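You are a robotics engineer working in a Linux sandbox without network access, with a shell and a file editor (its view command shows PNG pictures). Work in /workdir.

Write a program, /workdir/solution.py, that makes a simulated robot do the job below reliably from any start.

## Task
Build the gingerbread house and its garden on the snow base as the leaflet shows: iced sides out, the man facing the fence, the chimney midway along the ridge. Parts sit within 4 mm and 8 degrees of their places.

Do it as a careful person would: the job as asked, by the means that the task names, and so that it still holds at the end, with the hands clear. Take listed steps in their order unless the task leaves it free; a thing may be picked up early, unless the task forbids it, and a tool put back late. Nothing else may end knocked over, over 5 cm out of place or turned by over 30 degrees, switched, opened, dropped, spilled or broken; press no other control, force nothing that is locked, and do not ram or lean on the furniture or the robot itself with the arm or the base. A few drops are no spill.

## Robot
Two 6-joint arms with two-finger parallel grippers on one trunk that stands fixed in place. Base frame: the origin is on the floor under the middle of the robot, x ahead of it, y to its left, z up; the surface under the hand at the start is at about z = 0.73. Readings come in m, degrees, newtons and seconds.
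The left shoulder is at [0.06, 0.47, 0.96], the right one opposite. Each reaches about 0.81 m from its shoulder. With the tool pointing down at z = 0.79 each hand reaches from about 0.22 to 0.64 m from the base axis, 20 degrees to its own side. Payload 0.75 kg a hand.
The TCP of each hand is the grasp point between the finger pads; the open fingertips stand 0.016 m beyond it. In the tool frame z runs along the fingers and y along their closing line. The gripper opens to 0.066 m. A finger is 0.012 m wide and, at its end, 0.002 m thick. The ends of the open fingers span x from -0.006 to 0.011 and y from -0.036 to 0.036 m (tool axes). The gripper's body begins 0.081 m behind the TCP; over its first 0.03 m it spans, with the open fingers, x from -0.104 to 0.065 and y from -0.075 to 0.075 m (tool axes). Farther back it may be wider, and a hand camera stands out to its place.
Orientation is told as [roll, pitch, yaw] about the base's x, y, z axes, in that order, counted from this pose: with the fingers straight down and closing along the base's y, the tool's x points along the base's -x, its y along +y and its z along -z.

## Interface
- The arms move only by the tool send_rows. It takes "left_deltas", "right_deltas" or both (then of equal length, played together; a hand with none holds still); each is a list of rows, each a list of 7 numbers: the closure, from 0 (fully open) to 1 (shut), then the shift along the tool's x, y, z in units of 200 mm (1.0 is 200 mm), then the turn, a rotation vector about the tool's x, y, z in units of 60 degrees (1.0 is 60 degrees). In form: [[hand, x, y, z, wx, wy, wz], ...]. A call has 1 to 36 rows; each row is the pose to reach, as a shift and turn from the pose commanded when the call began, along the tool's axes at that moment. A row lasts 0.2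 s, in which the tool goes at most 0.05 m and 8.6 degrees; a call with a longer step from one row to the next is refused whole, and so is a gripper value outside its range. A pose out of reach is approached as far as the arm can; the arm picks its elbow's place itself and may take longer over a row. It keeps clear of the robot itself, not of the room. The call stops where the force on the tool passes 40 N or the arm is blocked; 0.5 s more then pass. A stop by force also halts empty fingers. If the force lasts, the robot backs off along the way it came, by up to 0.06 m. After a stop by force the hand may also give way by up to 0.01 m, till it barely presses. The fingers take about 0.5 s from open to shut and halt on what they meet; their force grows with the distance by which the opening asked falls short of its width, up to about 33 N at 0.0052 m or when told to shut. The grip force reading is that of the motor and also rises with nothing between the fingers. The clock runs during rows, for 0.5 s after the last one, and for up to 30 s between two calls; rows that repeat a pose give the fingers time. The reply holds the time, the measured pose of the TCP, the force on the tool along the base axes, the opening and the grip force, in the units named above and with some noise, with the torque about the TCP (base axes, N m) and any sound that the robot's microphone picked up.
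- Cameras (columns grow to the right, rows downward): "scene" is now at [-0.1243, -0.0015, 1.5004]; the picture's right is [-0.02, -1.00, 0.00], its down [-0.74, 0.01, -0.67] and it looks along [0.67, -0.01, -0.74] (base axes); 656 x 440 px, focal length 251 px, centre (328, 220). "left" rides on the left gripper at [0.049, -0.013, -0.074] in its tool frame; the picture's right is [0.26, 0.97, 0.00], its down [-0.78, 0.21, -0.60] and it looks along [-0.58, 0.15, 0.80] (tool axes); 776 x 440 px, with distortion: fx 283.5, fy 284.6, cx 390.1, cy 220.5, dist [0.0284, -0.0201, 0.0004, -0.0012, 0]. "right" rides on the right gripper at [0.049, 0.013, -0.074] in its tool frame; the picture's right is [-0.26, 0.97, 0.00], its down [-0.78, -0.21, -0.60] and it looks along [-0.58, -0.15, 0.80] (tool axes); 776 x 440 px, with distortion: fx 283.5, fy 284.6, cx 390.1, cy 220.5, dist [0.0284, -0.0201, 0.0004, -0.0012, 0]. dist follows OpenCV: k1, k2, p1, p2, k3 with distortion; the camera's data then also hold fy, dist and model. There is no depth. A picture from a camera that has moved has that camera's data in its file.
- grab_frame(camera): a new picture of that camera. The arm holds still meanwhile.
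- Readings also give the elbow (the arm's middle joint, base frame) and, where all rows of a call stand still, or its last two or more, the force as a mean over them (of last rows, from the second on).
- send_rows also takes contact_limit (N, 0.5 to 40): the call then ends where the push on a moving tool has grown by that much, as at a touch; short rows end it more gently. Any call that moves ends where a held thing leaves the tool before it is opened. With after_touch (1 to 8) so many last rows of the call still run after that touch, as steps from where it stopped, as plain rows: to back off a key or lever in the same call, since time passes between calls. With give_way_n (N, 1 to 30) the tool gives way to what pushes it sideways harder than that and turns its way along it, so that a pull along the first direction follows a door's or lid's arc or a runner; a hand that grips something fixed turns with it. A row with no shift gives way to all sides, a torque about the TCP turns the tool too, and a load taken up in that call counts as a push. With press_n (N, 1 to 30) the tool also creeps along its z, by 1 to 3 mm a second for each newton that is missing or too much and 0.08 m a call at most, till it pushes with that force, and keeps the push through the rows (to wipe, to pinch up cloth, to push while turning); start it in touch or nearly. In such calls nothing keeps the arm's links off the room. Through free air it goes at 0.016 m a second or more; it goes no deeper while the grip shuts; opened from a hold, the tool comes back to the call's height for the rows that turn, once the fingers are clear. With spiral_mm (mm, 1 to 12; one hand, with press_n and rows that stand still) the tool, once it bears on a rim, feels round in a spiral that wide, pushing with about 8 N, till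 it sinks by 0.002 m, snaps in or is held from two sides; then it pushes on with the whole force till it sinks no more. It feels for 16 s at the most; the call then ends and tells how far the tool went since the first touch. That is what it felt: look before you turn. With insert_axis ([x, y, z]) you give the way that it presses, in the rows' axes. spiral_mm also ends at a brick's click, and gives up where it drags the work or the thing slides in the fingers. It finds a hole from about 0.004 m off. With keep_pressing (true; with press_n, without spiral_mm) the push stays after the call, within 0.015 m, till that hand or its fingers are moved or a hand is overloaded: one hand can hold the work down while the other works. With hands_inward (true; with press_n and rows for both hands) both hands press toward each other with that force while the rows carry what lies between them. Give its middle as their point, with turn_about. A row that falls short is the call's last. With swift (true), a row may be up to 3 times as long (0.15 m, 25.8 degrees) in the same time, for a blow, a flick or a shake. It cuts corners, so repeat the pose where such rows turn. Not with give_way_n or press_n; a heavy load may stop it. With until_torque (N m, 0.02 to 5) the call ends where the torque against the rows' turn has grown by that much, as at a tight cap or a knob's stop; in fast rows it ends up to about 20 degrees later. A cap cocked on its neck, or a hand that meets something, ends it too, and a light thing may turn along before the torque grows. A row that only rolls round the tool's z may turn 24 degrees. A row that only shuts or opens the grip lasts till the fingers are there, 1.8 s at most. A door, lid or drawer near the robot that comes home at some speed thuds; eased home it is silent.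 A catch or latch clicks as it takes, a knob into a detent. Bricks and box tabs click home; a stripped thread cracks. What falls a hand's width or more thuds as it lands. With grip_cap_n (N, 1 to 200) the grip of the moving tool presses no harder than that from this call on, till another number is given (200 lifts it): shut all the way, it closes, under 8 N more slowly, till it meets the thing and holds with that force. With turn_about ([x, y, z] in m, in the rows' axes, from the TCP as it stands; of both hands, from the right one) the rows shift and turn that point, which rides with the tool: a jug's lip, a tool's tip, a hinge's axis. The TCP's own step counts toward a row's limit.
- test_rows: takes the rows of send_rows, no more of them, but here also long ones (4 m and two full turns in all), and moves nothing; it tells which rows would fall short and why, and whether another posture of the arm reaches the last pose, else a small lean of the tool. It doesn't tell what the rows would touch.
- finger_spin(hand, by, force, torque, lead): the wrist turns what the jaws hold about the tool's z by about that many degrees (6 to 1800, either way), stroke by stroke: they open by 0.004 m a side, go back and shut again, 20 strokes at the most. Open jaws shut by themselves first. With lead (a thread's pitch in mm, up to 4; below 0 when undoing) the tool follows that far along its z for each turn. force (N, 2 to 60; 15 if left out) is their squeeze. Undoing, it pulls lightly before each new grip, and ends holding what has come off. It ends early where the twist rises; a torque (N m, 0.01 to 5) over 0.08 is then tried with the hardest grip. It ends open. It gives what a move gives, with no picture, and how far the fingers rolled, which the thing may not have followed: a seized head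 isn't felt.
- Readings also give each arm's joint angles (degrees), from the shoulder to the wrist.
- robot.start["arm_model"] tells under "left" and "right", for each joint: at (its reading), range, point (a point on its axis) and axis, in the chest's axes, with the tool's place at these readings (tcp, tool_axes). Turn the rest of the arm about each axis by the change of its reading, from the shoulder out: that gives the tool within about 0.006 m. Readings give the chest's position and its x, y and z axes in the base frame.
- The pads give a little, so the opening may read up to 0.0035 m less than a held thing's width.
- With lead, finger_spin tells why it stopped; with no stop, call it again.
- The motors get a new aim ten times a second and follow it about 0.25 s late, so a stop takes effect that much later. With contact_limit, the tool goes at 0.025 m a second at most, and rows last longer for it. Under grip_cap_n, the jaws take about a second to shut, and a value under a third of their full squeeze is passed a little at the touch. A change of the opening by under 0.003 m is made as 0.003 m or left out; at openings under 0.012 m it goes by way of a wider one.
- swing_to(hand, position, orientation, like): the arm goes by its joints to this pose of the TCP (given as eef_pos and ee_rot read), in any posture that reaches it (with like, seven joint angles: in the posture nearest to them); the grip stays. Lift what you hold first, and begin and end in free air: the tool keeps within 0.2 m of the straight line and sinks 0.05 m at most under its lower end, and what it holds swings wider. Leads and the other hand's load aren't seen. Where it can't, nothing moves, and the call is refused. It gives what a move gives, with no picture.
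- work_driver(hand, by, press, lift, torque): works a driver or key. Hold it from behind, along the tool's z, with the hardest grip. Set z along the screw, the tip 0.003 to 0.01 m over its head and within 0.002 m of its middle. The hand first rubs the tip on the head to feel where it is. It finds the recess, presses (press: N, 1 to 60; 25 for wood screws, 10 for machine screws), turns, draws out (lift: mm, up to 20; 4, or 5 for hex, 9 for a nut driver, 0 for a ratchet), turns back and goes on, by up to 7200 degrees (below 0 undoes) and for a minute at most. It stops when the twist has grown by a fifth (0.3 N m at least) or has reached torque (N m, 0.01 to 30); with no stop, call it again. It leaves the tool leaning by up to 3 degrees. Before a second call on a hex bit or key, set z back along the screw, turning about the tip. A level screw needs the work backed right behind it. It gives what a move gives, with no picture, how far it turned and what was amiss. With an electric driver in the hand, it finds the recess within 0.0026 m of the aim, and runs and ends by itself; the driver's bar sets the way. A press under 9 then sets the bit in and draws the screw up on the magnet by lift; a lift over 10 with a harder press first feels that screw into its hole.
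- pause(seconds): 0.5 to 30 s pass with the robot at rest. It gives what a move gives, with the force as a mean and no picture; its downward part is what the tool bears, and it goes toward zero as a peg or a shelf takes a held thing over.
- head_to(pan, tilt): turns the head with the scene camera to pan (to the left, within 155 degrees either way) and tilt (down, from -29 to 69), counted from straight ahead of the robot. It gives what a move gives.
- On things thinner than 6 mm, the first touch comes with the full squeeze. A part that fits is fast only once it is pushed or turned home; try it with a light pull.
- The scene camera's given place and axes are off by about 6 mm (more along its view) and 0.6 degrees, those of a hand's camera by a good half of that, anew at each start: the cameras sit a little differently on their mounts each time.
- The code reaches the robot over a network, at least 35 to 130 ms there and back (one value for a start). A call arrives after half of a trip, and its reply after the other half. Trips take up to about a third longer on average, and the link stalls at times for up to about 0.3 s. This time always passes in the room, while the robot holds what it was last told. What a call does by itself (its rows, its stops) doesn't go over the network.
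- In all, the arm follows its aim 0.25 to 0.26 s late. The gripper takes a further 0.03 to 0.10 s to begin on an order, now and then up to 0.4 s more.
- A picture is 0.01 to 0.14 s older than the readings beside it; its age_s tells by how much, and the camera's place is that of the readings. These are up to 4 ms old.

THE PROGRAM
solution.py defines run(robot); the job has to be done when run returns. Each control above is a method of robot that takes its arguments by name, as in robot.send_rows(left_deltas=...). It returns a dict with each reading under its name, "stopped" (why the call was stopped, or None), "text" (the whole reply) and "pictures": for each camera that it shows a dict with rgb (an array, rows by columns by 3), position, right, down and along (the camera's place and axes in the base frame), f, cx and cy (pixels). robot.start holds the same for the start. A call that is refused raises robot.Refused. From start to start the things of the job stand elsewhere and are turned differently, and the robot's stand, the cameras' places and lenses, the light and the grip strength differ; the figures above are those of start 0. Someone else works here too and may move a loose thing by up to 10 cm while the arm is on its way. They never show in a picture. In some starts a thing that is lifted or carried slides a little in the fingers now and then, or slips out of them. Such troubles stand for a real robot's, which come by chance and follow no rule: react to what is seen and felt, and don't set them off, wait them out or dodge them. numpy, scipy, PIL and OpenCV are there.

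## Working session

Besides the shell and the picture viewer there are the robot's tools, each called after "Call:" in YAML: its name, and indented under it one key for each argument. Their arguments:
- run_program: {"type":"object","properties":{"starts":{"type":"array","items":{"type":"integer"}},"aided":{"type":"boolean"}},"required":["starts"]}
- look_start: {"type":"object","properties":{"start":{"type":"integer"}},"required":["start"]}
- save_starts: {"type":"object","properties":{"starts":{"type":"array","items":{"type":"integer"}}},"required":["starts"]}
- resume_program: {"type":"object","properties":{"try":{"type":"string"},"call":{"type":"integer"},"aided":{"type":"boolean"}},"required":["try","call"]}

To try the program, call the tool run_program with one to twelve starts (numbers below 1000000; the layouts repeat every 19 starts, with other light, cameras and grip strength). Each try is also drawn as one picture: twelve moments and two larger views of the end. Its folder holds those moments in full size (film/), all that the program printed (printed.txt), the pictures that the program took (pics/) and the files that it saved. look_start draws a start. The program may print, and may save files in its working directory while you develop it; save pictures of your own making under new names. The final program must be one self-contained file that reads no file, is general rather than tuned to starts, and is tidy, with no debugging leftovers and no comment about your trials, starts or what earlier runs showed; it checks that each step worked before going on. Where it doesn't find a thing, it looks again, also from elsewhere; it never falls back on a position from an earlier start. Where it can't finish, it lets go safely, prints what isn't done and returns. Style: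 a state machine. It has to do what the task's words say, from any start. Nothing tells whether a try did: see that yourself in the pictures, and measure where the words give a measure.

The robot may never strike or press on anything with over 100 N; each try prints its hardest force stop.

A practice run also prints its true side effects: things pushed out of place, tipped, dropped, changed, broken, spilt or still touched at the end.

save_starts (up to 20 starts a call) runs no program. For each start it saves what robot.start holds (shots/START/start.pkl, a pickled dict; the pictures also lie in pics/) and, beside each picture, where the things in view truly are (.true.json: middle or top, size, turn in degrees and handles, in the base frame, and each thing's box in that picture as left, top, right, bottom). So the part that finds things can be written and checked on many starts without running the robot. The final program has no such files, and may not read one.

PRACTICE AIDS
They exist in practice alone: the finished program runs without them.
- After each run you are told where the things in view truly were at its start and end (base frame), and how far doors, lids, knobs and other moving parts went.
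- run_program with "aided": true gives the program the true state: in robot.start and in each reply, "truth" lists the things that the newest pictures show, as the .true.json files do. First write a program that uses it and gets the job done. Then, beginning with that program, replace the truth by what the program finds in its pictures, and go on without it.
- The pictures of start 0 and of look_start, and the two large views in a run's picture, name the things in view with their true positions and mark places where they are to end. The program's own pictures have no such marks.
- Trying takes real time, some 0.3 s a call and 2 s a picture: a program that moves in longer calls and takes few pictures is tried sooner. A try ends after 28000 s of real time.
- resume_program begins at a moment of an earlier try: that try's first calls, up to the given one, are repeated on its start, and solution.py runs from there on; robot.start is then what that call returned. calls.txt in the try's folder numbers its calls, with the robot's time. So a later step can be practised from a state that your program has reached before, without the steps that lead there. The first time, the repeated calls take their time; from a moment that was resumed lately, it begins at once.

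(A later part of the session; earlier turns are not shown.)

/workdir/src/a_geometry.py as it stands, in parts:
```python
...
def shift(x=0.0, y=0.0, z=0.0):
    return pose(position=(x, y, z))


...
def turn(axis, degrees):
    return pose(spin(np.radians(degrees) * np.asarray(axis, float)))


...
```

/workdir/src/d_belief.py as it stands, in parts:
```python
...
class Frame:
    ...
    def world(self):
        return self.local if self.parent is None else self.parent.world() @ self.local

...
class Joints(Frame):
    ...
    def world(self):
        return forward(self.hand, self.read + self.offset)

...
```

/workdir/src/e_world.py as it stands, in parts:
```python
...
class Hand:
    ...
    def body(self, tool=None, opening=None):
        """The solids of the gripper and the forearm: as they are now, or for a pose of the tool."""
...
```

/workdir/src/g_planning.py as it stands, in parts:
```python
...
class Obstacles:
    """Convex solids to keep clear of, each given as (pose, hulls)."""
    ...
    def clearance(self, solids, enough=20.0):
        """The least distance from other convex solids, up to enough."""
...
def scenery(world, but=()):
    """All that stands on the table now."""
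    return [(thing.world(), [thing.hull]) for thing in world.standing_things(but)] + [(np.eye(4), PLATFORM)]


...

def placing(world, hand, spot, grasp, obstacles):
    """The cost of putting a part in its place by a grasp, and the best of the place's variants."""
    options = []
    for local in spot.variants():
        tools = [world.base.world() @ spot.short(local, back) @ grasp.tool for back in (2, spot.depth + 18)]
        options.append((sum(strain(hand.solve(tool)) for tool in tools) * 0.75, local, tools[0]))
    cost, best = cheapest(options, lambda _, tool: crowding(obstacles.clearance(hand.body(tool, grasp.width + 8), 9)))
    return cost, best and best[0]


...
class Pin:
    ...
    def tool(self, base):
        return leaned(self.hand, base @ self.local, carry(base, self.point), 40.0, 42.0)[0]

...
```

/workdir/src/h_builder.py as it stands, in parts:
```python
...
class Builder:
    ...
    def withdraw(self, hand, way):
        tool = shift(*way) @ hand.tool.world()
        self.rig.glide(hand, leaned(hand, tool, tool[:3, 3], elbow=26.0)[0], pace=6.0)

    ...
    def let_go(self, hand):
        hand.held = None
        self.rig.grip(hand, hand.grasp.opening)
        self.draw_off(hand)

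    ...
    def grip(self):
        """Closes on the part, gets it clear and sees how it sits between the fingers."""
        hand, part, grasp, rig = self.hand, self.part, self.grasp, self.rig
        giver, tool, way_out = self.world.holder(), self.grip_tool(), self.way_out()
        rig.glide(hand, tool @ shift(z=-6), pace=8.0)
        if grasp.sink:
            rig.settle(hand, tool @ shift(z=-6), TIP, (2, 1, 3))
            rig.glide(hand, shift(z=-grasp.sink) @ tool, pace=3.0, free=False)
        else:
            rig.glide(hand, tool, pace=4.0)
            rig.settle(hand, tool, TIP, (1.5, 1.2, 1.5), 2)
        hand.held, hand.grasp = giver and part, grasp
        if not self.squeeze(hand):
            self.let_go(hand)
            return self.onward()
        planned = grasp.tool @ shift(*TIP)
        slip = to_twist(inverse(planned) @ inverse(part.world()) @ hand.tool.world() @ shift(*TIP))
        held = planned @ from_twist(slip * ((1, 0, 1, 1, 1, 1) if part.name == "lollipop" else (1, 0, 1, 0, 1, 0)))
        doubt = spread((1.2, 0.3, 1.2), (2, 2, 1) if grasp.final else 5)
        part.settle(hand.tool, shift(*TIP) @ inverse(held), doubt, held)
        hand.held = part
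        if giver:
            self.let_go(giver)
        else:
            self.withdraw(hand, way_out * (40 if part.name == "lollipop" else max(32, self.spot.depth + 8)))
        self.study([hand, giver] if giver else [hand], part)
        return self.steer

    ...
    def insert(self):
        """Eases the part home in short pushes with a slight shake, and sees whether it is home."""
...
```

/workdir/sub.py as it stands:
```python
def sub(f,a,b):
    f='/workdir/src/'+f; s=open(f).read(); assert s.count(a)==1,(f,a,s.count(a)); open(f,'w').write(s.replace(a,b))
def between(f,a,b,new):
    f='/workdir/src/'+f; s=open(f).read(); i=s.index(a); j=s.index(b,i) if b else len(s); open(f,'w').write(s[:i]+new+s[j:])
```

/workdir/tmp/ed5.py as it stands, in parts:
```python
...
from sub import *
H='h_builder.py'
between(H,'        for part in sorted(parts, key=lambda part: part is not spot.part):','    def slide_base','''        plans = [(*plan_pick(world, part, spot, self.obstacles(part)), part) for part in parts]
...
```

```bash
cd /workdir && cat src/e_world.py; cat build.sh; sed -n 195,318p src/b_shapes.py
```

```text
# ---------------------------------------------------------------- the kit and its leaflet

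def standing(x, y, z, yaw):
    """A plate on edge; at a yaw of 0 its iced face looks along -y."""
    return shift(x, y, z) @ turn(Z, yaw) @ turn(X, 90)


def on_slope(side):
    return standing(0, 35, 118, 90 * side) @ turn(X, -45) @ shift(0, -92, 3)


SHAPES = {"wall": wall_shape(), "front gable": gable_shape(True), "back gable": gable_shape(False),
          "roof": roof_shape(), "chimney": chimney_shape(), "forked tree": tree_shape(True),
          "pointed tree": tree_shape(False), "lollipop": lollipop_shape(), "man": man_shape(),
          "fence": fence_shape()}

ONE_SIDED = ("wall", "front gable", "man", "fence")

# The racks stand on the mat, and the parts are packed into them like this.
RACKS = {
    "plate rack": (shift(5, 300, 14), rack_shape(300, 150, [rectangle(x, 0, 8, 128) for x in range(-130, 131, 52)])),
    "garden rack": (shift(-11, -313, 14), rack_shape(250, 200, [rectangle(x, 0, 8, 180) for x in (-105, -40, 25)]
                                                  + [rectangle(90, 57, 8, 66)])),
    "block": (shift(145, -315.5, 30), [Slab(rectangle(0, 0, 24, 105), -30, 0, WHITE, flank=SHADE,
                                            holes=[disc(0, y, 2.7, 8) for y in (-32.5, 32.5)])])}
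PACKING = [("wall", "plate rack", standing(-130, 0, -3, -90)), ("wall", "plate rack", standing(-78, 0, -3, -90)),
           ("roof", "plate rack", standing(-26, 0, -14, -90)), ("roof", "plate rack", standing(26, 0, -14, -90)),
           ("back gable", "plate rack", standing(78, 0, -14, -90)),
           ("front gable", "plate rack", standing(130, 0, -14, -90)),
           ("chimney", "garden rack", standing(95, -45, 0, -90)), ("man", "garden rack", standing(90, 57, -3, -90))]
for side in (-1, 1):
    PACKING += [("fence", "garden rack", standing(-105, 49 * side, -3, -90)),
                ("forked tree", "garden rack", standing(-40, 45 * side, -3, -90)),
                ("pointed tree", "garden rack", standing(25, 45 * side, -14, -90)),
                ("lollipop", "block", shift(0, 32.5 * side, 28))]

TABLE_HEIGHT, MAT_SIZE, MAT_THICKNESS, BASE_THICKNESS = 730.0, (314, 842), 8.0, 16.0
FLEX = spread(1.0, 0.35)
TIP = np.array([3.7, 0, 16])


def lying(shifts, turns):
    """The spread of a thing that rests flat on a level top."""
    return spread((shifts, shifts, 0.2), (0.08, 0.08, turns))


# Ever wider allowances for a thing's having moved since it was last seen.
RESTING = (lying(0.3, 0.1), lying(6, 3), lying(30, 10))
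STANDING = (spread(0.2, 0.3), spread(3, 5))
SLIDING = (spread((0.25, 0.1, 0.25), (0.25, 0.5, 0.12)), spread((2.5, 0.1, 2.5), (2.5, 5, 1.2)),
           spread((7, 0.1, 7), (3, 15, 1.5)))


def gripper(tool, opening):
    return [(tool, PALM)] + [(tool @ shift(y=side * opening / 2), FINGERS[side]) for side in (-1, 1)]


class Part(Thing):
    """A piece of the kit. A lollipop is loose in its block and rolls, so it is always looked for."""

    def __init__(self, belief, kind, rack, local):
        super().__init__(belief, kind, SHAPES[kind], rack, local, spread(0.8, 1.2))
        self.radius = np.linalg.norm(self.hull.corners - self.middle, axis=1).max()
        self.colour = RED if kind == "lollipop" else GREEN if "tree" in kind else BROWN
        self.located, self.strayed, self.searches = kind != "lollipop", False, 0


class Hand:
    """The frames of one hand, from its joints to its camera."""

    def __init__(self, belief, name):
        self.name, self.opening, self.held, self.grasp = name, FULL_OPENING, None, None
        self.view, self.calibrations, self.squeeze = None, 0, 0.0
        self.joints = Joints(belief, name)
        self.tool = Frame(belief, self.joints, np.eye(4), FLEX)
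        self.camera = Frame(belief, self.tool, camera_mount(name), spread((2, 2, 4.5), 0.25))

    def place_at(self, read):
        """Takes new joint readings; what was known of the arm's flex fades as it moves."""
        memory = np.exp(-np.linalg.norm(read - self.joints.read) / 1.5)
        self.joints.read = read
        self.tool.local = from_twist(to_twist(self.tool.local) * memory)
        self.joints.belief.loosen(self.tool, FLEX * (1 - memory ** 2), memory)

    def grips(self):
        return self.squeeze > 2.5 and self.opening > 1.5

    def solve(self, tool):
        """The joint readings at which the tool truly has this pose, or None."""
        q = backward(self.name, tool @ inverse(self.tool.local))
        return None if q is None else q - self.joints.offset

    def tool_at(self, read):
        return forward(self.name, read + self.joints.offset) @ self.tool.local

    def body(self, tool=None, opening=None):
        """The solids of the gripper and the forearm: as they are now, or for a pose of the tool."""
        tool = self.tool.world() if tool is None else tool
        solids, q = gripper(tool, self.opening if opening is None else opening), backward(self.name, tool)
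        if q is not None:
            _, points, axes = chain(self.name, q)
            solids.append((pose(np.c_[np.cross(axes[2], axes[3]), axes[2], axes[3]], points[3]), ARM))
        return solids


class World:
    """Everything on the table, and the looking that keeps its places up to date."""

    def __init__(self):
        self.belief, self.rng = Belief(), np.random.default_rng(0)
        self.hands = {name: Hand(self.belief, name) for name in HANDS}
        self.head = SimpleNamespace(view=None, camera=Frame(self.belief, None, np.eye(4), spread(6, 0.6)))
        top = TABLE_HEIGHT + MAT_THICKNESS
        mat = [Slab(rectangle(0, 0, *MAT_SIZE), -MAT_THICKNESS, 0, MAT, step=8)]
        self.mat = Thing(self.belief, "mat", mat, None, shift(470, 30, top), spread((70, 30, 3), (0.1, 0.1, 3)))
        self.base = Thing(self.belief, "base", base_shape(), self.mat, shift(z=BASE_THICKNESS), lying(80, 30))
        self.base.located = False
        self.racks = {name: Thing(self.belief, name, pieces, self.mat, local, lying(3, 1))
                      for name, (local, pieces) in RACKS.items()}
        self.parts = [Part(self.belief, kind, self.racks[rack], local) for kind, rack, local in PACKING]
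        self.things = [self.mat, self.base, *self.racks.values(), *self.parts]
        self.table, self.backdrop = (
            Thing(self.belief, name, [Slab(outline, -30, high, WOOD, step=80)], self.mat, np.eye(4), spread(0, 0))
            for name, outline, high in (("table", rectangle(0, 0, 900, 1500), -MAT_THICKNESS),
                                        ("backdrop", rectangle(MAT_SIZE[0] / 2 + 200, 0, 160, 1500), 260)))

    def other(self, hand):
        return next(other for other in self.hands.values() if other is not hand)

    def holder(self):
        return next((hand for hand in self.hands.values() if hand.held), None)

    def slacks(self, thing):
        if any(hand.held is thing for hand in self.hands.values()):
            return [about(inverse(thing.local) @ shift(*TIP), slack) for slack in SLIDING]
        return STANDING if thing in self.parts else RESTING[:1] if thing is self.mat else RESTING

    def lose(self, part):
        part.settle(self.mat, inverse(self.mat.world()) @ part.world(), spread(5, 10))
        part.located, part.searches = False, 0

    def standing_things(self, but=()):
        return [thing for thing in self.things + [self.table, self.backdrop] if thing.located and thing not in but]

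    def surroundings(self, camera, but=None):
        """All that a camera may see besides one thing, in the camera's frame."""
        solids = [(thing.world(), thing.pieces) for thing in self.standing_things([but, self.table, self.backdrop])]
        solids += [solid for hand in self.hands.values() for solid in hand.body()] + [(np.eye(4), PLATFORM)]
        into = inverse(camera.world())
        return [(into @ place, pieces) for place, pieces in solids]

    def heights(self, points):
        """The height of the topmost surface at some places on the table."""
        eye, loads = np.r_[points.mean(0), TABLE_HEIGHT + 1e5], [hand.held for hand in self.hands.values()]
        solids = [(shift(*-eye) @ thing.world(), thing.pieces) for thing in self.standing_things([self.backdrop, *loads])]
        return np.maximum(eye[2] - 1e5 * cast(lifted(points - eye[:2], -1e5), solids)[0], TABLE_HEIGHT)

    def floor(self, near, reach=120):
        """A function that gives the height of the broad tops under points near a place."""
        grid = np.mgrid[-reach:reach + 1:2, -reach:reach + 1:2].reshape(2, -1).T + near[:2]
        heights = cv2.erode(self.heights(grid).reshape(reach + 1, -1), np.ones((5, 5)))

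        def height(points):
            cells = np.clip((points[..., :2] - near[:2] + reach + 1) // 2, 0, reach).astype(int)
            return heights[cells[..., 0], cells[..., 1]]
        return height

    def match(self, sight, thing, slack=0.0):
        expected = inverse(sight.camera.world()) @ thing.world()
        prior = self.belief.doubt(sight.camera, thing) + slack
        return Match(sight.view, expected, prior, thing.pieces, self.surroundings(sight.camera, thing), self.rng)

    def observe(self, sights, thing, slacks=(0.0,)):
        """Refines a thing's place, and all that hangs on it; returns the evidence that it is there."""
        options = []
        for rank, slack in enumerate(slacks):
            matches = [self.match(sight, thing, slack) for sight in sights]
            options.append((sum(match.evidence for match in matches) - 3 * rank, -rank, matches))
            if all(match.settled() for match in matches):
                break
        evidence, rank, matches = max(options)
        if evidence <= 0:
            return evidence
        self.belief.loosen(thing, slacks[-rank])
        total = 0.0
        for k in np.argsort([-match.evidence for match in matches]):
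            match = self.match(sights[k], thing) if total else matches[k]
            total += match.evidence
            if match.evidence > 0:
                self.belief.absorb(sights[k].camera, thing, match.place, match.prior, match.covariance)
        return total

    def hunt(self, sights, thing, guesses, doubt):
        """Tries guesses of a thing's place on its parent, and observes it at the best of them."""
        before, options = thing.local, []
        for guess in guesses:
            thing.settle(thing.parent, guess, doubt)
            matches = [self.match(sight, thing) for sight in sights]
            match, sight = max(zip(matches, sights), key=lambda pair: pair[0].evidence)
            found = to_twist(inverse(thing.world()) @ sight.camera.world() @ match.place)
            options.append((sum(match.evidence for match in matches), -len(options),
                            guess @ from_twist(doubt @ np.linalg.solve(match.prior, found))))
        thing.settle(thing.parent, max(options)[2] if max(options)[0] > 0 else before, doubt)
        return self.observe(sights, thing)

    def rethink_hold(self, hand):
        """Looks in both hands' pictures for the held part swung round the fingers, or turned over."""
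        part = hand.held
        guesses = [turn_about(TIP, Y, angle) @ part.local for angle in (0, -25, 25, -50, 50)]
        guesses += [part.local @ turn_about(part.middle, axis, 180)
                    for axis in ((X, Y, Z) if part.name == "roof" else (Y,) if part.name in ONE_SIDED else ())]
        return self.hunt(list(self.hands.values()), part, guesses, about(part.middle, spread(3, 6)))

    def clues(self, sight):
        table = (inverse(sight.camera.world()) @ self.table.world(), self.table.pieces)
        return Clues(sight.view, sight.camera.world(), self.surroundings(sight.camera) + [table])

    def identify(self, part, clues, near):
        """Puts a part where it best explains some pictures near a point; returns the evidence."""
        sketch, doubt = Sketch(part.pieces, part.middle, part.radius, part.colour), about(part.middle, spread(2.5, 4))
        floor = self.floor(near)
        guesses = sketch.guesses(clues, floor, near, self.rng)
        evidence = [sum(Match(clue.view, inverse(clue.camera) @ guess, doubt, part.pieces, clue.solids, self.rng).evidence
                        for clue in clues) for guess in guesses]
        place = guesses[np.argmax(evidence)]
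        corners = carry(place, part.hull.corners)
        sunk = (floor(corners) - corners[:, 2]).max()
        part.settle(self.mat, inverse(self.mat.world()) @ shift(z=sunk * (0 < sunk < 7)) @ place, doubt)
        part.strayed = True
        return max(evidence)

    def calibrate(self, hand):
        """Finds how the camera sits on the hand from the finger tips in its picture."""
        prior = self.belief.doubt(hand.camera, hand.tool)
        tips = [FingerTip(side, hand.opening) for side in (-1, 1)]
        match = Match(hand.view, inverse(hand.camera.local), prior, tips, [], self.rng)
        if match.quality >= 0.6:
            self.belief.absorb(hand.camera, hand.tool, match.place, prior, match.covariance)
        return match.quality >= 0.6


#!/bin/sh
# build.sh [final] [extra file]
cd /workdir
if [ "$1" = final ]; then cat src/[a-y]_*.py > solution.py; else cat src/[a-z]_*.py $1 > solution.py; fi
python3 -c "import solution"
    def __init__(self, side, opening):
        near = np.array([8.86, side * (opening / 2 + 0.2), 16])
        far = np.array([-1.51, side * (opening / 2 + 0.07), 16])
        outer, inner = np.array([0.187, side * 0.469, -1]), np.array([-0.334, side * 0.085, -1])
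        super().__init__([near, far, near + 50 * outer, far + 50 * inner, near + (9, side * 4.3, -50)])
        runs = ((near, outer, range(3, 25)), (far, inner, range(2, 36)), (near, (far - near) / 10, range(2, 9)))
        self.points = np.array([start + k * way for start, way, steps in runs for k in steps])
        self.tangents = np.array([way for _, way, steps in runs for _ in steps])

    def edges(self, eye):
        return self.points, self.tangents


FINGERS = {side: finger(side) for side in (-1, 1)}
PALM = [block((-22, 20), (-76, 76), (-105, -76)), block((-38, 30), (-30, 30), (-140, -80)),
        block((20, 68), (-36, 36), (-105, -68)), block((-120, -38), (-25, 25), (-142, -88)),
        block((-36, 36), (-36, 36), (-235, -140))]
ARM = [block((-32, 32), (-32, 32), (-200, 20)), block((-28, 28), (-54, 54), (-330, -190))]
PLATFORM = [block((-100, 180), (-600, 600), (700, 836))]

# A plate's x runs across it, its y up and its z out of the iced face.


def plate(outline, colour=BROWN, **details):
    return [Slab(outline, -3, 3, colour, **details)]


def tab(half):
    return [(half - 2, -11), (half, -7), (half, 0)]


def wall_shape():
    outline = mirrored(tab(26), [(56, 0), (56, 66), (46.2, 66), (44.2, 62), (44.2, 33), (35.8, 33),
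                                 (35.8, 62), (33.8, 66)])
    marks = [(WHITE, disc(x, 8.7, 2, 8)) for x in range(-30, 31, 10)]
    for x in (-16, 16):
        marks.append((WHITE, rectangle(x, 34, 20, 24)))
        marks += [(YELLOW, rectangle(x + a, 34 + b, 7, 9)) for a in (-4.5, 4.5) for b in (-5.5, 5.5)]
    return plate(outline, marks=marks)


def gable_shape(front):
    down, out = np.array([1, -1]) / np.sqrt(2), np.array([1, 1]) / np.sqrt(2)
    peg = [(0, 118) + a * down + b * out
           for a, b in ((57, 0), (57, 6), (55, 10), (39, 10), (37, 6), (37, 0))]
    door = [arc(0, 31, 14, 90, 0, 7), [(14, 0)]] if front else []
    outline = mirrored(*door, [(38.8, 0), (40.8, 4), (40.8, 33), (49.2, 33), (49.2, 4), (51.2, 0),
                               (60, 0), (60, 58)], peg, [(0, 118)])
    marks = [(WHITE, stroke([(s * 35.5, 75), (0, 110)], 2.6)) for s in (-1, 1)]
    if front:
        marks.append((WHITE, stroke(np.vstack([(17.3, 3), arc(0, 31, 17.3, 0, 180, 13), (-17.3, 3)]), 2.4)))
        marks.append((RED, mirrored([(0, 64.3), (3, 68)], arc(5.5, 78, 5.6, -40, 140, 7), [(0, 79.5)])))
        marks += [(GREEN, disc(x, y, 3.2, 8)) for x in (-28, 28) for y in (11, 25, 39, 53)]
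    else:
        marks += [(WHITE, disc(0, 72, 13, 24)), (YELLOW, disc(0, 72, 11, 24)),
                  (WHITE, rectangle(0, 72, 24, 2.2)), (WHITE, rectangle(0, 72, 2.2, 24))]
    return plate(outline, marks=marks, both_faces=not front)


def roof_shape():
    holes = [rectangle(x, 45, 8.4, 21.6) for x in (-40, 40)]
    marks = [(RED, disc(x, 76, 3.5, 10)) for x in (-48, -34, 34, 48)]
    for row in range(4):
        marks += [(WHITE, stroke(arc(x, 66 - 16 * row, 9, 180, 360), 2))
                  for x in (range(-45, 46, 18) if row % 2 else range(-36, 37, 18))]
    return plate(rectangle(0, 46, 116, 92), holes=holes, marks=marks)


def tree_shape(forked):
    tiers = [(28, 0), (28, 3), (17.5, 21), (21.5, 21), (11.5, 40), (15, 40)]
    marks = [(WHITE, disc(s * x, y, 2.2, 8)) for s in (-1, 1) for x, y in ((18, 7), (12, 27), (9, 45))]
    if forked:
        outline = mirrored(tab(14), tiers, [(8, 55), (6, 55), (4.2, 51), (4.2, 28)])
    else:
        outline = mirrored([(4.2, 28.5), (4.2, 4), (6.2, 0)], tiers, [(0, 72)])
        marks.append((YELLOW, disc(0, 58, 3, 10)))
    return plate(outline, GREEN, marks=marks, both_faces=True)


def man_shape():
    outline = mirrored(tab(9), [(14, 0), (14, 8), (9, 17), (9, 27)], arc(14.5, 32, 5, -90, 90, 5),
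                       [(7, 37)], arc(0, 46.5, 9.5, -50, 90, 8))
    marks = [(WHITE, rectangle(x, 32, 2, 8)) for x in (-14, 14)]
    marks += [(RED, disc(0, y, 2.2, 8)) for y in (23.5, 32)]
    marks += [(WHITE, disc(x, 50, 1.5, 8)) for x in (-3.5, 3.5)]
    marks.append((WHITE, stroke(arc(0, 46.8, 5.2, 205, 335, 6), 1.7)))
    return plate(outline, marks=marks)


def fence_shape():
    outline = mirrored(tab(22), [(32.5, 0)], [(32.5 - 6.5 * k, (26, 33)[k % 2]) for k in range(6)])
    marks = [(WHITE, rectangle(x, 16.2, 3.3, 25.5)) for x in range(-26, 27, 13)]
    return plate(outline, marks=marks + [(WHITE, rectangle(0, 16, 61, 3.3))])


def chimney_shape():
    joints = [(0, 39.7, 30, 3.6), (0, 30.8, 30, 1.8), (0, 21.8, 30, 1.8), (0, 26, 1.8, 9),
              (-8, 35, 1.8, 9), (8, 35, 1.8, 9)]
    return [Slab(mirrored([(0, 13), (13, 0), (16, 0), (16, 42)]), -12, 12, BROWN,
                 marks=[(WHITE, rectangle(*joint)) for joint in joints], both_faces=True)]


def lollipop_shape():
    """Its origin is the middle of the ball and its stick runs along -z."""
    band = Slab(disc(0, 0, 11.5, 32), -3, 3, WHITE, marks=[(RED, disc(0, 0, 10.5, 32))], both_faces=True)
    return [Ball(10.85, RED), band, Slab(disc(0, 0, 2), -58, -10, STICK)]


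def base_shape():
    outline = mirrored(arc(123, -97, 15, -90, 0, 6), arc(123, 97, 15, 0, 90, 6))
    holes, marks = [rectangle(-36, -52, 19.6, 8)], []
    for s in (-1, 1):
        holes += [rectangle(s * 45, 35, 8, 53.6), rectangle(s * 102, -40, 29.6, 8),
                  rectangle(s * 56, -95, 45.6, 8), disc(s * 108, 70, 2.7, 8)]
        marks += [(RED, disc(s * 108, 70, 8)), (WHITE, disc(s * 108, 70, 4))]
    marks += [(PINK, disc(2 * (-1) ** k, -22 - 19 * k, 7)) for k in range(5)]
    return [Slab(outline, -12, 0, WHITE, holes, marks, flank=SHADE, step=2.5),
            Slab(outline, -16, -12, RED, step=4)]


def rack_shape(length, width, slots):
    return [Slab(rectangle(0, 0, length, width), -14, 0, WHITE, slots, flank=SHADE, step=3)]
```

```bash
cd /workdir && sed -n 284,314p src/g_planning.py; cat src/z_dev.py | head -80
```

```text
def ball_grasps(part):
    """Grasps of a lollipop's ball from above, however it lies. Its stick would break in a grip."""
    into, found = pose(part.world()[:3, :3].T), []
    for yaw, tilt, sway, depth in product(range(0, 360, 10), range(-50, 51, 10), range(-30, 31, 10), (4.5, 2.5)):
        tool = into @ turn(Z, yaw) @ turn(X, 180 + sway) @ turn(Y, tilt) @ shift(z=depth) @ shift(*-TIP)
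        if abs(tool[2, 1]) < 0.72 and tool[2, 2] < 0.75:
            cost = 4 * tool[2, 1] ** 2 + (tilt / 45) ** 2 + (sway / 15) ** 2 + 4.5 - depth
            found.append(Grasp(tool, 22.0, cost, play=2.5 * depth + 2))
    return found


def crowding(room):
    return np.inf if room < -1 else (max(0, 9 - room) / 4) ** 2 + 4 * max(0, 1.5 - room)


def cheapest(options, more):
    """The option with the least sum of its first entry and a further cost, which is dear to reckon."""
    best = (np.inf, None)
    for option in sorted(options, key=lambda option: option[0]):
        if option[0] >= best[0]:
            break
        best = min(best, (option[0] + more(*option[1:]), option[1:]), key=lambda entry: entry[0])
    return best


def taking(hand, part, grasp):
    """The tool's pose for taking a part, and its lean: a plate in a slot follows a little of that."""
    tool = part.world() @ grasp.tool
    return leaned(hand, tool, carry(tool, TIP), grasp.give, 38.0, part.world()[:3, 0]) if grasp.give else (tool, 0.0)

# ================================================================ development recorder
import pickle, time, traceback, sys, builtins, io, zlib, base64
np.set_printoptions(precision=1, suppress=True, linewidth=200)
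LOG = dict(calls=[], obs=[], states=[], snaps={})
TRUTH = {}
NOTES = []
_T0 = time.time()
_out = None


def print(*a, **k):
    global _out
    if _out is None: _out = open('trace.txt', 'w')
    builtins.print(*a, file=_out, flush=True)
    if a and str(a[0]).startswith(('blocked', 'not done')): NOTES.append('%s %s' % (TAP.n, ' '.join(map(str, a)).replace('blocked: ', '')[:34])) if not globals().get('PARTIAL') or a[0][0] == 'b' or 'lol' in str(a) else 0


class Tap:
    def __init__(s, robot):
        s.robot, s.start, s.Refused, s.n, s.t = robot, robot.start, robot.Refused, 0, 0
        LOG['start'] = s.strip(robot.start)

    def strip(s, r):
        r = dict(r)
        if r.get('pictures'): r['pictures'] = {c: {k: v for k, v in p.items() if k != 'rgb'} for c, p in r['pictures'].items()}
        return r

    def __getattr__(s, name):
        if name.startswith('__'): raise AttributeError(name)
        def f(**kw):
            r = getattr(s.robot, name)(**kw); s.n += 1; s.t = r.get('t', s.t)
            LOG['calls'].append((name, kw, s.strip(r)))
            if name == 'grab_frame': LAST[kw['camera']] = s.n
            if r.get('truth'): TRUTH['now'] = r['truth']; TRUTH['n'] = s.n
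            if r.get('stopped'): print('   STOP', s.n, r['stopped'])
            for l in r.get('text', '').split('\n'):
                if 'heard' in l: print('   TEXT', s.n, l); NOTES.append('%d %s' % (s.n, l[7:22]))
            return r
        return f


LAST = {}
def _brief(M): return np.r_[M[:3, 3], np.degrees(to_twist(M)[3:])]
def _who(sight): return getattr(sight, 'name', 'scene')


def _true_error(spot, truth):
    """True offset of the part nearest to a spot, in the base's frame: x y z, yaw, tilt."""
    b = [t for t in truth if t['name'] == 'snow base']
    if not b: return None
    B = shift(*np.array(b[0]['centre']) * 1000 + (0, 0, 8)) @ turn(Z, b[0]['yaw'])
    key = {'wall': 'side wall', 'man': 'gingerbread man'}.get(spot.kind, spot.kind)
    pts = np.vstack([p.cloud(5.0) for p in SHAPES[spot.kind]]); want = carry(spot.local, (pts.min(0) + pts.max(0)) / 2)
    c = [(np.linalg.norm(d), d, t) for t in truth if key in t['name'] for d in [carry(inverse(B), np.array(t['centre']) * 1000) - want]]
    if not c: return None
    n, d, t = min(c, key=lambda e: e[0])
    if spot.kind == 'lollipop' and n > 190: return None
    return np.r_[d, wrap(2 * (t['yaw'] - b[0]['yaw'] - heading(spot.local))) / 2 * (spot.kind != 'lollipop'), t['tilt']]


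def _wrap_observe():
    old_match, old, old_hunt, old_id = World.match, World.observe, World.hunt, World.identify
    seen = {}
    def match(self, sight, thing, slack=0.0):
        m = old_match(self, sight, thing, slack); seen.setdefault(_who(sight), []).append(m); return m
    def observe(self, sights, thing, *a, **k):
        seen.clear()
        before = [inverse(s.camera.world()) @ thing.world() for s in sights]
        e = old(self, sights, thing, *a, **k); text = ''
        for s, b in zip(sights, before):
            now = inverse(s.camera.world()) @ thing.world(); ms = seen.get(_who(s))
            if not ms: continue
            m = min(ms[::-1], key=lambda m: gap(m.place, now)[0] + gap(m.place, now)[1] - m.evidence / 10)
            if m.expected_support < 1: continue
            d = _brief(inverse(b @ shift(*thing.middle)) @ m.place @ shift(*thing.middle))
            text += ' | #%d%s e%.0f q%.2f s%.0f z%.1f d%.1f/%.1f' % (LAST.get(_who(s), 0), _who(s)[0], m.evidence, m.quality, m.expected_support, m.surprise, np.linalg.norm(d[:3]), np.linalg.norm(d[3:]))
            px = m.outline.project(m.place)[0] if len(m.outline.points) else np.zeros((0, 2))
            LOG['obs'].append(dict(n=LAST.get(_who(s), 0), name=thing.name, px=px.astype(np.float16), fit=getattr(m, 'fitting', None), place=m.place, before=b, ok=e > 0 and m.evidence > 0))
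        if text: print('      %s %s%s' % (thing.name, 'ok' if e > 0 else 'NO', text))
        return e
```

```bash
cd /workdir && cat > tmp/e.py <<'EOF'
import sys; sys.path.insert(0, '/workdir')
from sub import sub, between
sub('g_planning.py', '''def placing(world, hand, spot, grasp, obstacles):''', '''def lifting(world, hand):
    """The way up for a part that lay flat: straight, or slanting away from what stands close to it."""
    part, obstacles = hand.held, Obstacles(scenery(world, [hand.held]))

    def room(way):
        tools = [shift(*way * min(height, 32) + Z * max(height - 32, 0)) @ hand.tool.world()
                 for height in range(16, 120, 16)]
        return min(obstacles.clearance(hand.body(tool) + [(tool @ part.local, [part.hull])], 10) for tool in tools)

    return max([Z] + [Z + 0.7 * turn(Z, yaw)[:3, 0] for yaw in range(0, 360, 45)], key=room)


def placing(world, hand, spot, grasp, obstacles):''')
sub('h_builder.py', '''            self.let_go(giver)
        else:
''', '''            self.let_go(giver)
        elif grasp.sink:
            self.withdraw(hand, lifting(self.world, hand) * 32)
        else:
''')
EOF
python3 tmp/e.py && ./build.sh && time python3 exp/dry.py 0 -117 1 | tail -8; sed -n 80,188p src/z_dev.py
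```

```text
NOTES 465 hand lolli
OFF [] calls 570 t 752.9999999999998 real 32 cpu 34
        return e
    def identify(self, part, clues, near):
        e = old_id(self, part, clues, near); print('    identify', part.name, 'near', near, 'e%.0f' % e, part.centre(), part.world()[:3, 2] * 10, _truth_of(part)); return e
    World.match, World.observe, World.identify = match, observe, identify


def _truth_of(part):
    key = {'wall': 'side wall', 'man': 'gingerbread man'}.get(part.name, part.name)
    c = [(np.linalg.norm(np.array(t['centre']) * 1000 - part.centre()), k, t) for k, t in enumerate(TRUTH.get('now', [])) if key in t['name']]
    return 'true %s %s %s' % (np.array(min(c)[2]['centre']) * 1000, min(c)[2]['yaw'], min(c)[2]['tilt']) if c else ''


def _statics(world):
    out = {}
    for k, t in enumerate(world.things + [world.table, world.backdrop]): out['p%d' % k] = t.pieces; out['h%d' % k] = t.hull
    return out


def _snapshot(b):
    ids = {id(v): k for k, v in _statics(b.world).items()}
    for s in (*b.world.hands.values(), b.world.head):
        if s.view is not None: ids[id(s.view)] = 'v' + _who(s)
    class P(pickle.Pickler):
        def persistent_id(s, o): return 'c:' + o.__name__ if isinstance(o, type) and o.__module__ == World.__module__ and o.__name__ in globals() else 'none' if isinstance(o, Clues) else 'robot' if o is b.rig.robot else ids.get(id(o))
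    f = io.BytesIO(); P(f).dump((b.__dict__, dict(LAST))); return zlib.compress(f.getvalue())


def restore(data, robot, view=lambda who, n: None):
    table = dict(_statics(World()), robot=robot, none=None)
    class U(pickle.Unpickler):
        def persistent_load(s, k): return globals()[k[2:]] if k[:2] == 'c:' else table.get(k)
    b = Builder.__new__(Builder); b.__dict__, last = U(io.BytesIO(zlib.decompress(data))).load()
    for s in (*b.world.hands.values(), b.world.head): s.view = view(_who(s), last.get(_who(s)))
    return b


def _wrap_state(name):
    old = getattr(Builder, name)
    def state(self, *a):
        print('%s [%s] call %d t=%.0f real=%.0f cpu=%.0f' % (name.upper(), self.spot and self.spot.name, TAP.n, TAP.t, time.time() - _T0, time.process_time()))
        LOG['states'].append((name, self.spot and self.spot.name, TAP.n))
        if name in ('choose', 'steer', 'back_off', 'examine', 'scan', 'inspect', 'post') and not globals().get('DRY'): LOG['snaps'].setdefault((TAP.n, name), _snapshot(self))
        if name in ('note_drop', 'hand_over', 'set_down', 'press') or name == 'survey' and TAP.n: NOTES.append('%d %s %s' % (TAP.n, name[:4], self.part and self.part.name[:5]))
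        r = old(self, *a)
        if r and r.__name__ == 'approach': print('    grasp', self.hand.name, _brief(self.grasp.tool), round(self.grasp.cost, 1), 'final' * self.grasp.final, self.part.centre())
        if name in ('grip', 'post', 'align', 'insert') and self.hand.held: print('    held', _brief(inverse(self.hand.grasp.tool @ shift(*TIP)) @ inverse(self.part.local) @ shift(*TIP)), round(self.hand.opening, 1))
        if name == 'inspect' and self.part.parent is self.world.base:
            mine = carry(self.part.local, self.part.middle) - carry(self.spot.nearest(self.part.local), self.part.middle)
            print('    RESULT', self.spot.name, self.spot.done, 'jams', self.jams, np.array(self.spot.error(self.part, self.world.base)), mine, 'true', _true_error(self.spot, TRUTH.get('now', [])))
            if (not self.spot.done or self.jams > 2) and not globals().get("PARTIAL"): NOTES.append('%d %s j%d%s' % (TAP.n, self.spot.name[:10], self.jams, '' if self.spot.done else ' BAD'))
        if name == 'review': print('    errors', [(s.name[:9], *np.round(s.error(s.part, self.world.base), 1).tolist()) for s in self.spots if s.part])
        if name in ('take_bearings', 'slide_base'): print('    base', _brief(self.world.base.world()), [(t['centre'], t['yaw']) for t in TRUTH.get('now', []) if 'base' in t['name']][:1])
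        if TAP.n > globals().get('MAX_CALLS', 2200): return None
        return r
    state.__name__ = name
    setattr(Builder, name, state)


def _wrap_short():
    old = Builder.short_of_seat
    def short(self):
        r = old(self); seat = self.seat() @ shift(*self.spot.lead)
        print('      seat #%d' % TAP.n, _brief(inverse(seat) @ self.part.world() @ shift(*self.spot.lead)), LOG['calls'][-1][2].get(self.hand.name + '_contact_force', ''))
        return r
    Builder.short_of_seat = short
    old_nudge = Rig.nudge
    def nudge(self, hand, point, goal, way, *more):
        n = TAP.n
        def miss():
            d = carry(hand.tool.world(), point) - goal; u = np.linalg.svd(np.array(way))[2][len(way):]; return u @ d
        a = miss(); old_nudge(self, hand, point, goal, way, *more); print('      nudge #%d' % TAP.n, TAP.n - n, a, miss())
    Rig.nudge = nudge
    old_release = Builder.release
    def release(self):
        if self.part.name == 'lollipop':
            hand, held = self.hand, self.part.local; B = inverse(self.world.base.world() @ self.spot.local); L = B @ hand.tool.world() @ held; old_grip = self.rig.grip
            def grip(h, opening, **k):
                del self.rig.grip; old_grip(h, opening, **k); M = B @ hand.tool.world() @ held
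                print('      snug ball', L[:3, 3], 'tip', carry(L, (0, 0, -58))[:2], 'hop', (M - L)[:3, 3], 'x', (B @ hand.tool.world())[:2, 0], 'bias', self.spot.let_go[:2, 3])
            self.rig.grip = grip
        return old_release(self)
    Builder.release = release


def run(robot):
    global TAP
    TAP = Tap(robot); _wrap_observe(); _wrap_short()
    src = Builder.__dict__
    names = list(src)
    for name in names[names.index('survey'):]:
        if callable(src[name]) and not name.startswith('_'): _wrap_state(name)
    if 'RESUME' in globals():
        b = restore(base64.b64decode(RESUME[0]), TAP); first = getattr(b, RESUME[1])
        for h in b.world.hands.values(): b.rig.look(h)
    else:
        b = Builder(TAP); first = b.survey
    try:
        b.run(globals().get('dev_setup', lambda b: None)(b) or first)
    except Exception:
        print(traceback.format_exc()); NOTES.append(traceback.format_exc()[-300:])
    finally:
        try:
            TAP.grab_frame(camera='scene')
            errs = {s.name: _true_error(s, TRUTH.get('now', [])) for s in b.spots}
            for k, e in errs.items(): print('FINAL', k, e)
            bad = [k[:10] for k, e in errs.items() if e is not None and np.linalg.norm(e[:3]) < 60 and (np.linalg.norm(e[:3]) > 4 or abs(e[3]) > 8 or abs(e[4] - 45 * ('roof' in k)) > 8)]
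        except Exception: bad = ['?']
        pickle.dump(LOG, open('log.pkl', 'wb'))
        builtins.print('NOTES', '; '.join(NOTES)[-700:]); builtins.print('OFF', bad, 'calls', TAP.n, 't', TAP.t, 'real %.0f cpu %.0f' % (time.time() - _T0, time.process_time()))
real	0m32.778s
user	0m33.779s
sys	0m0.270s
```

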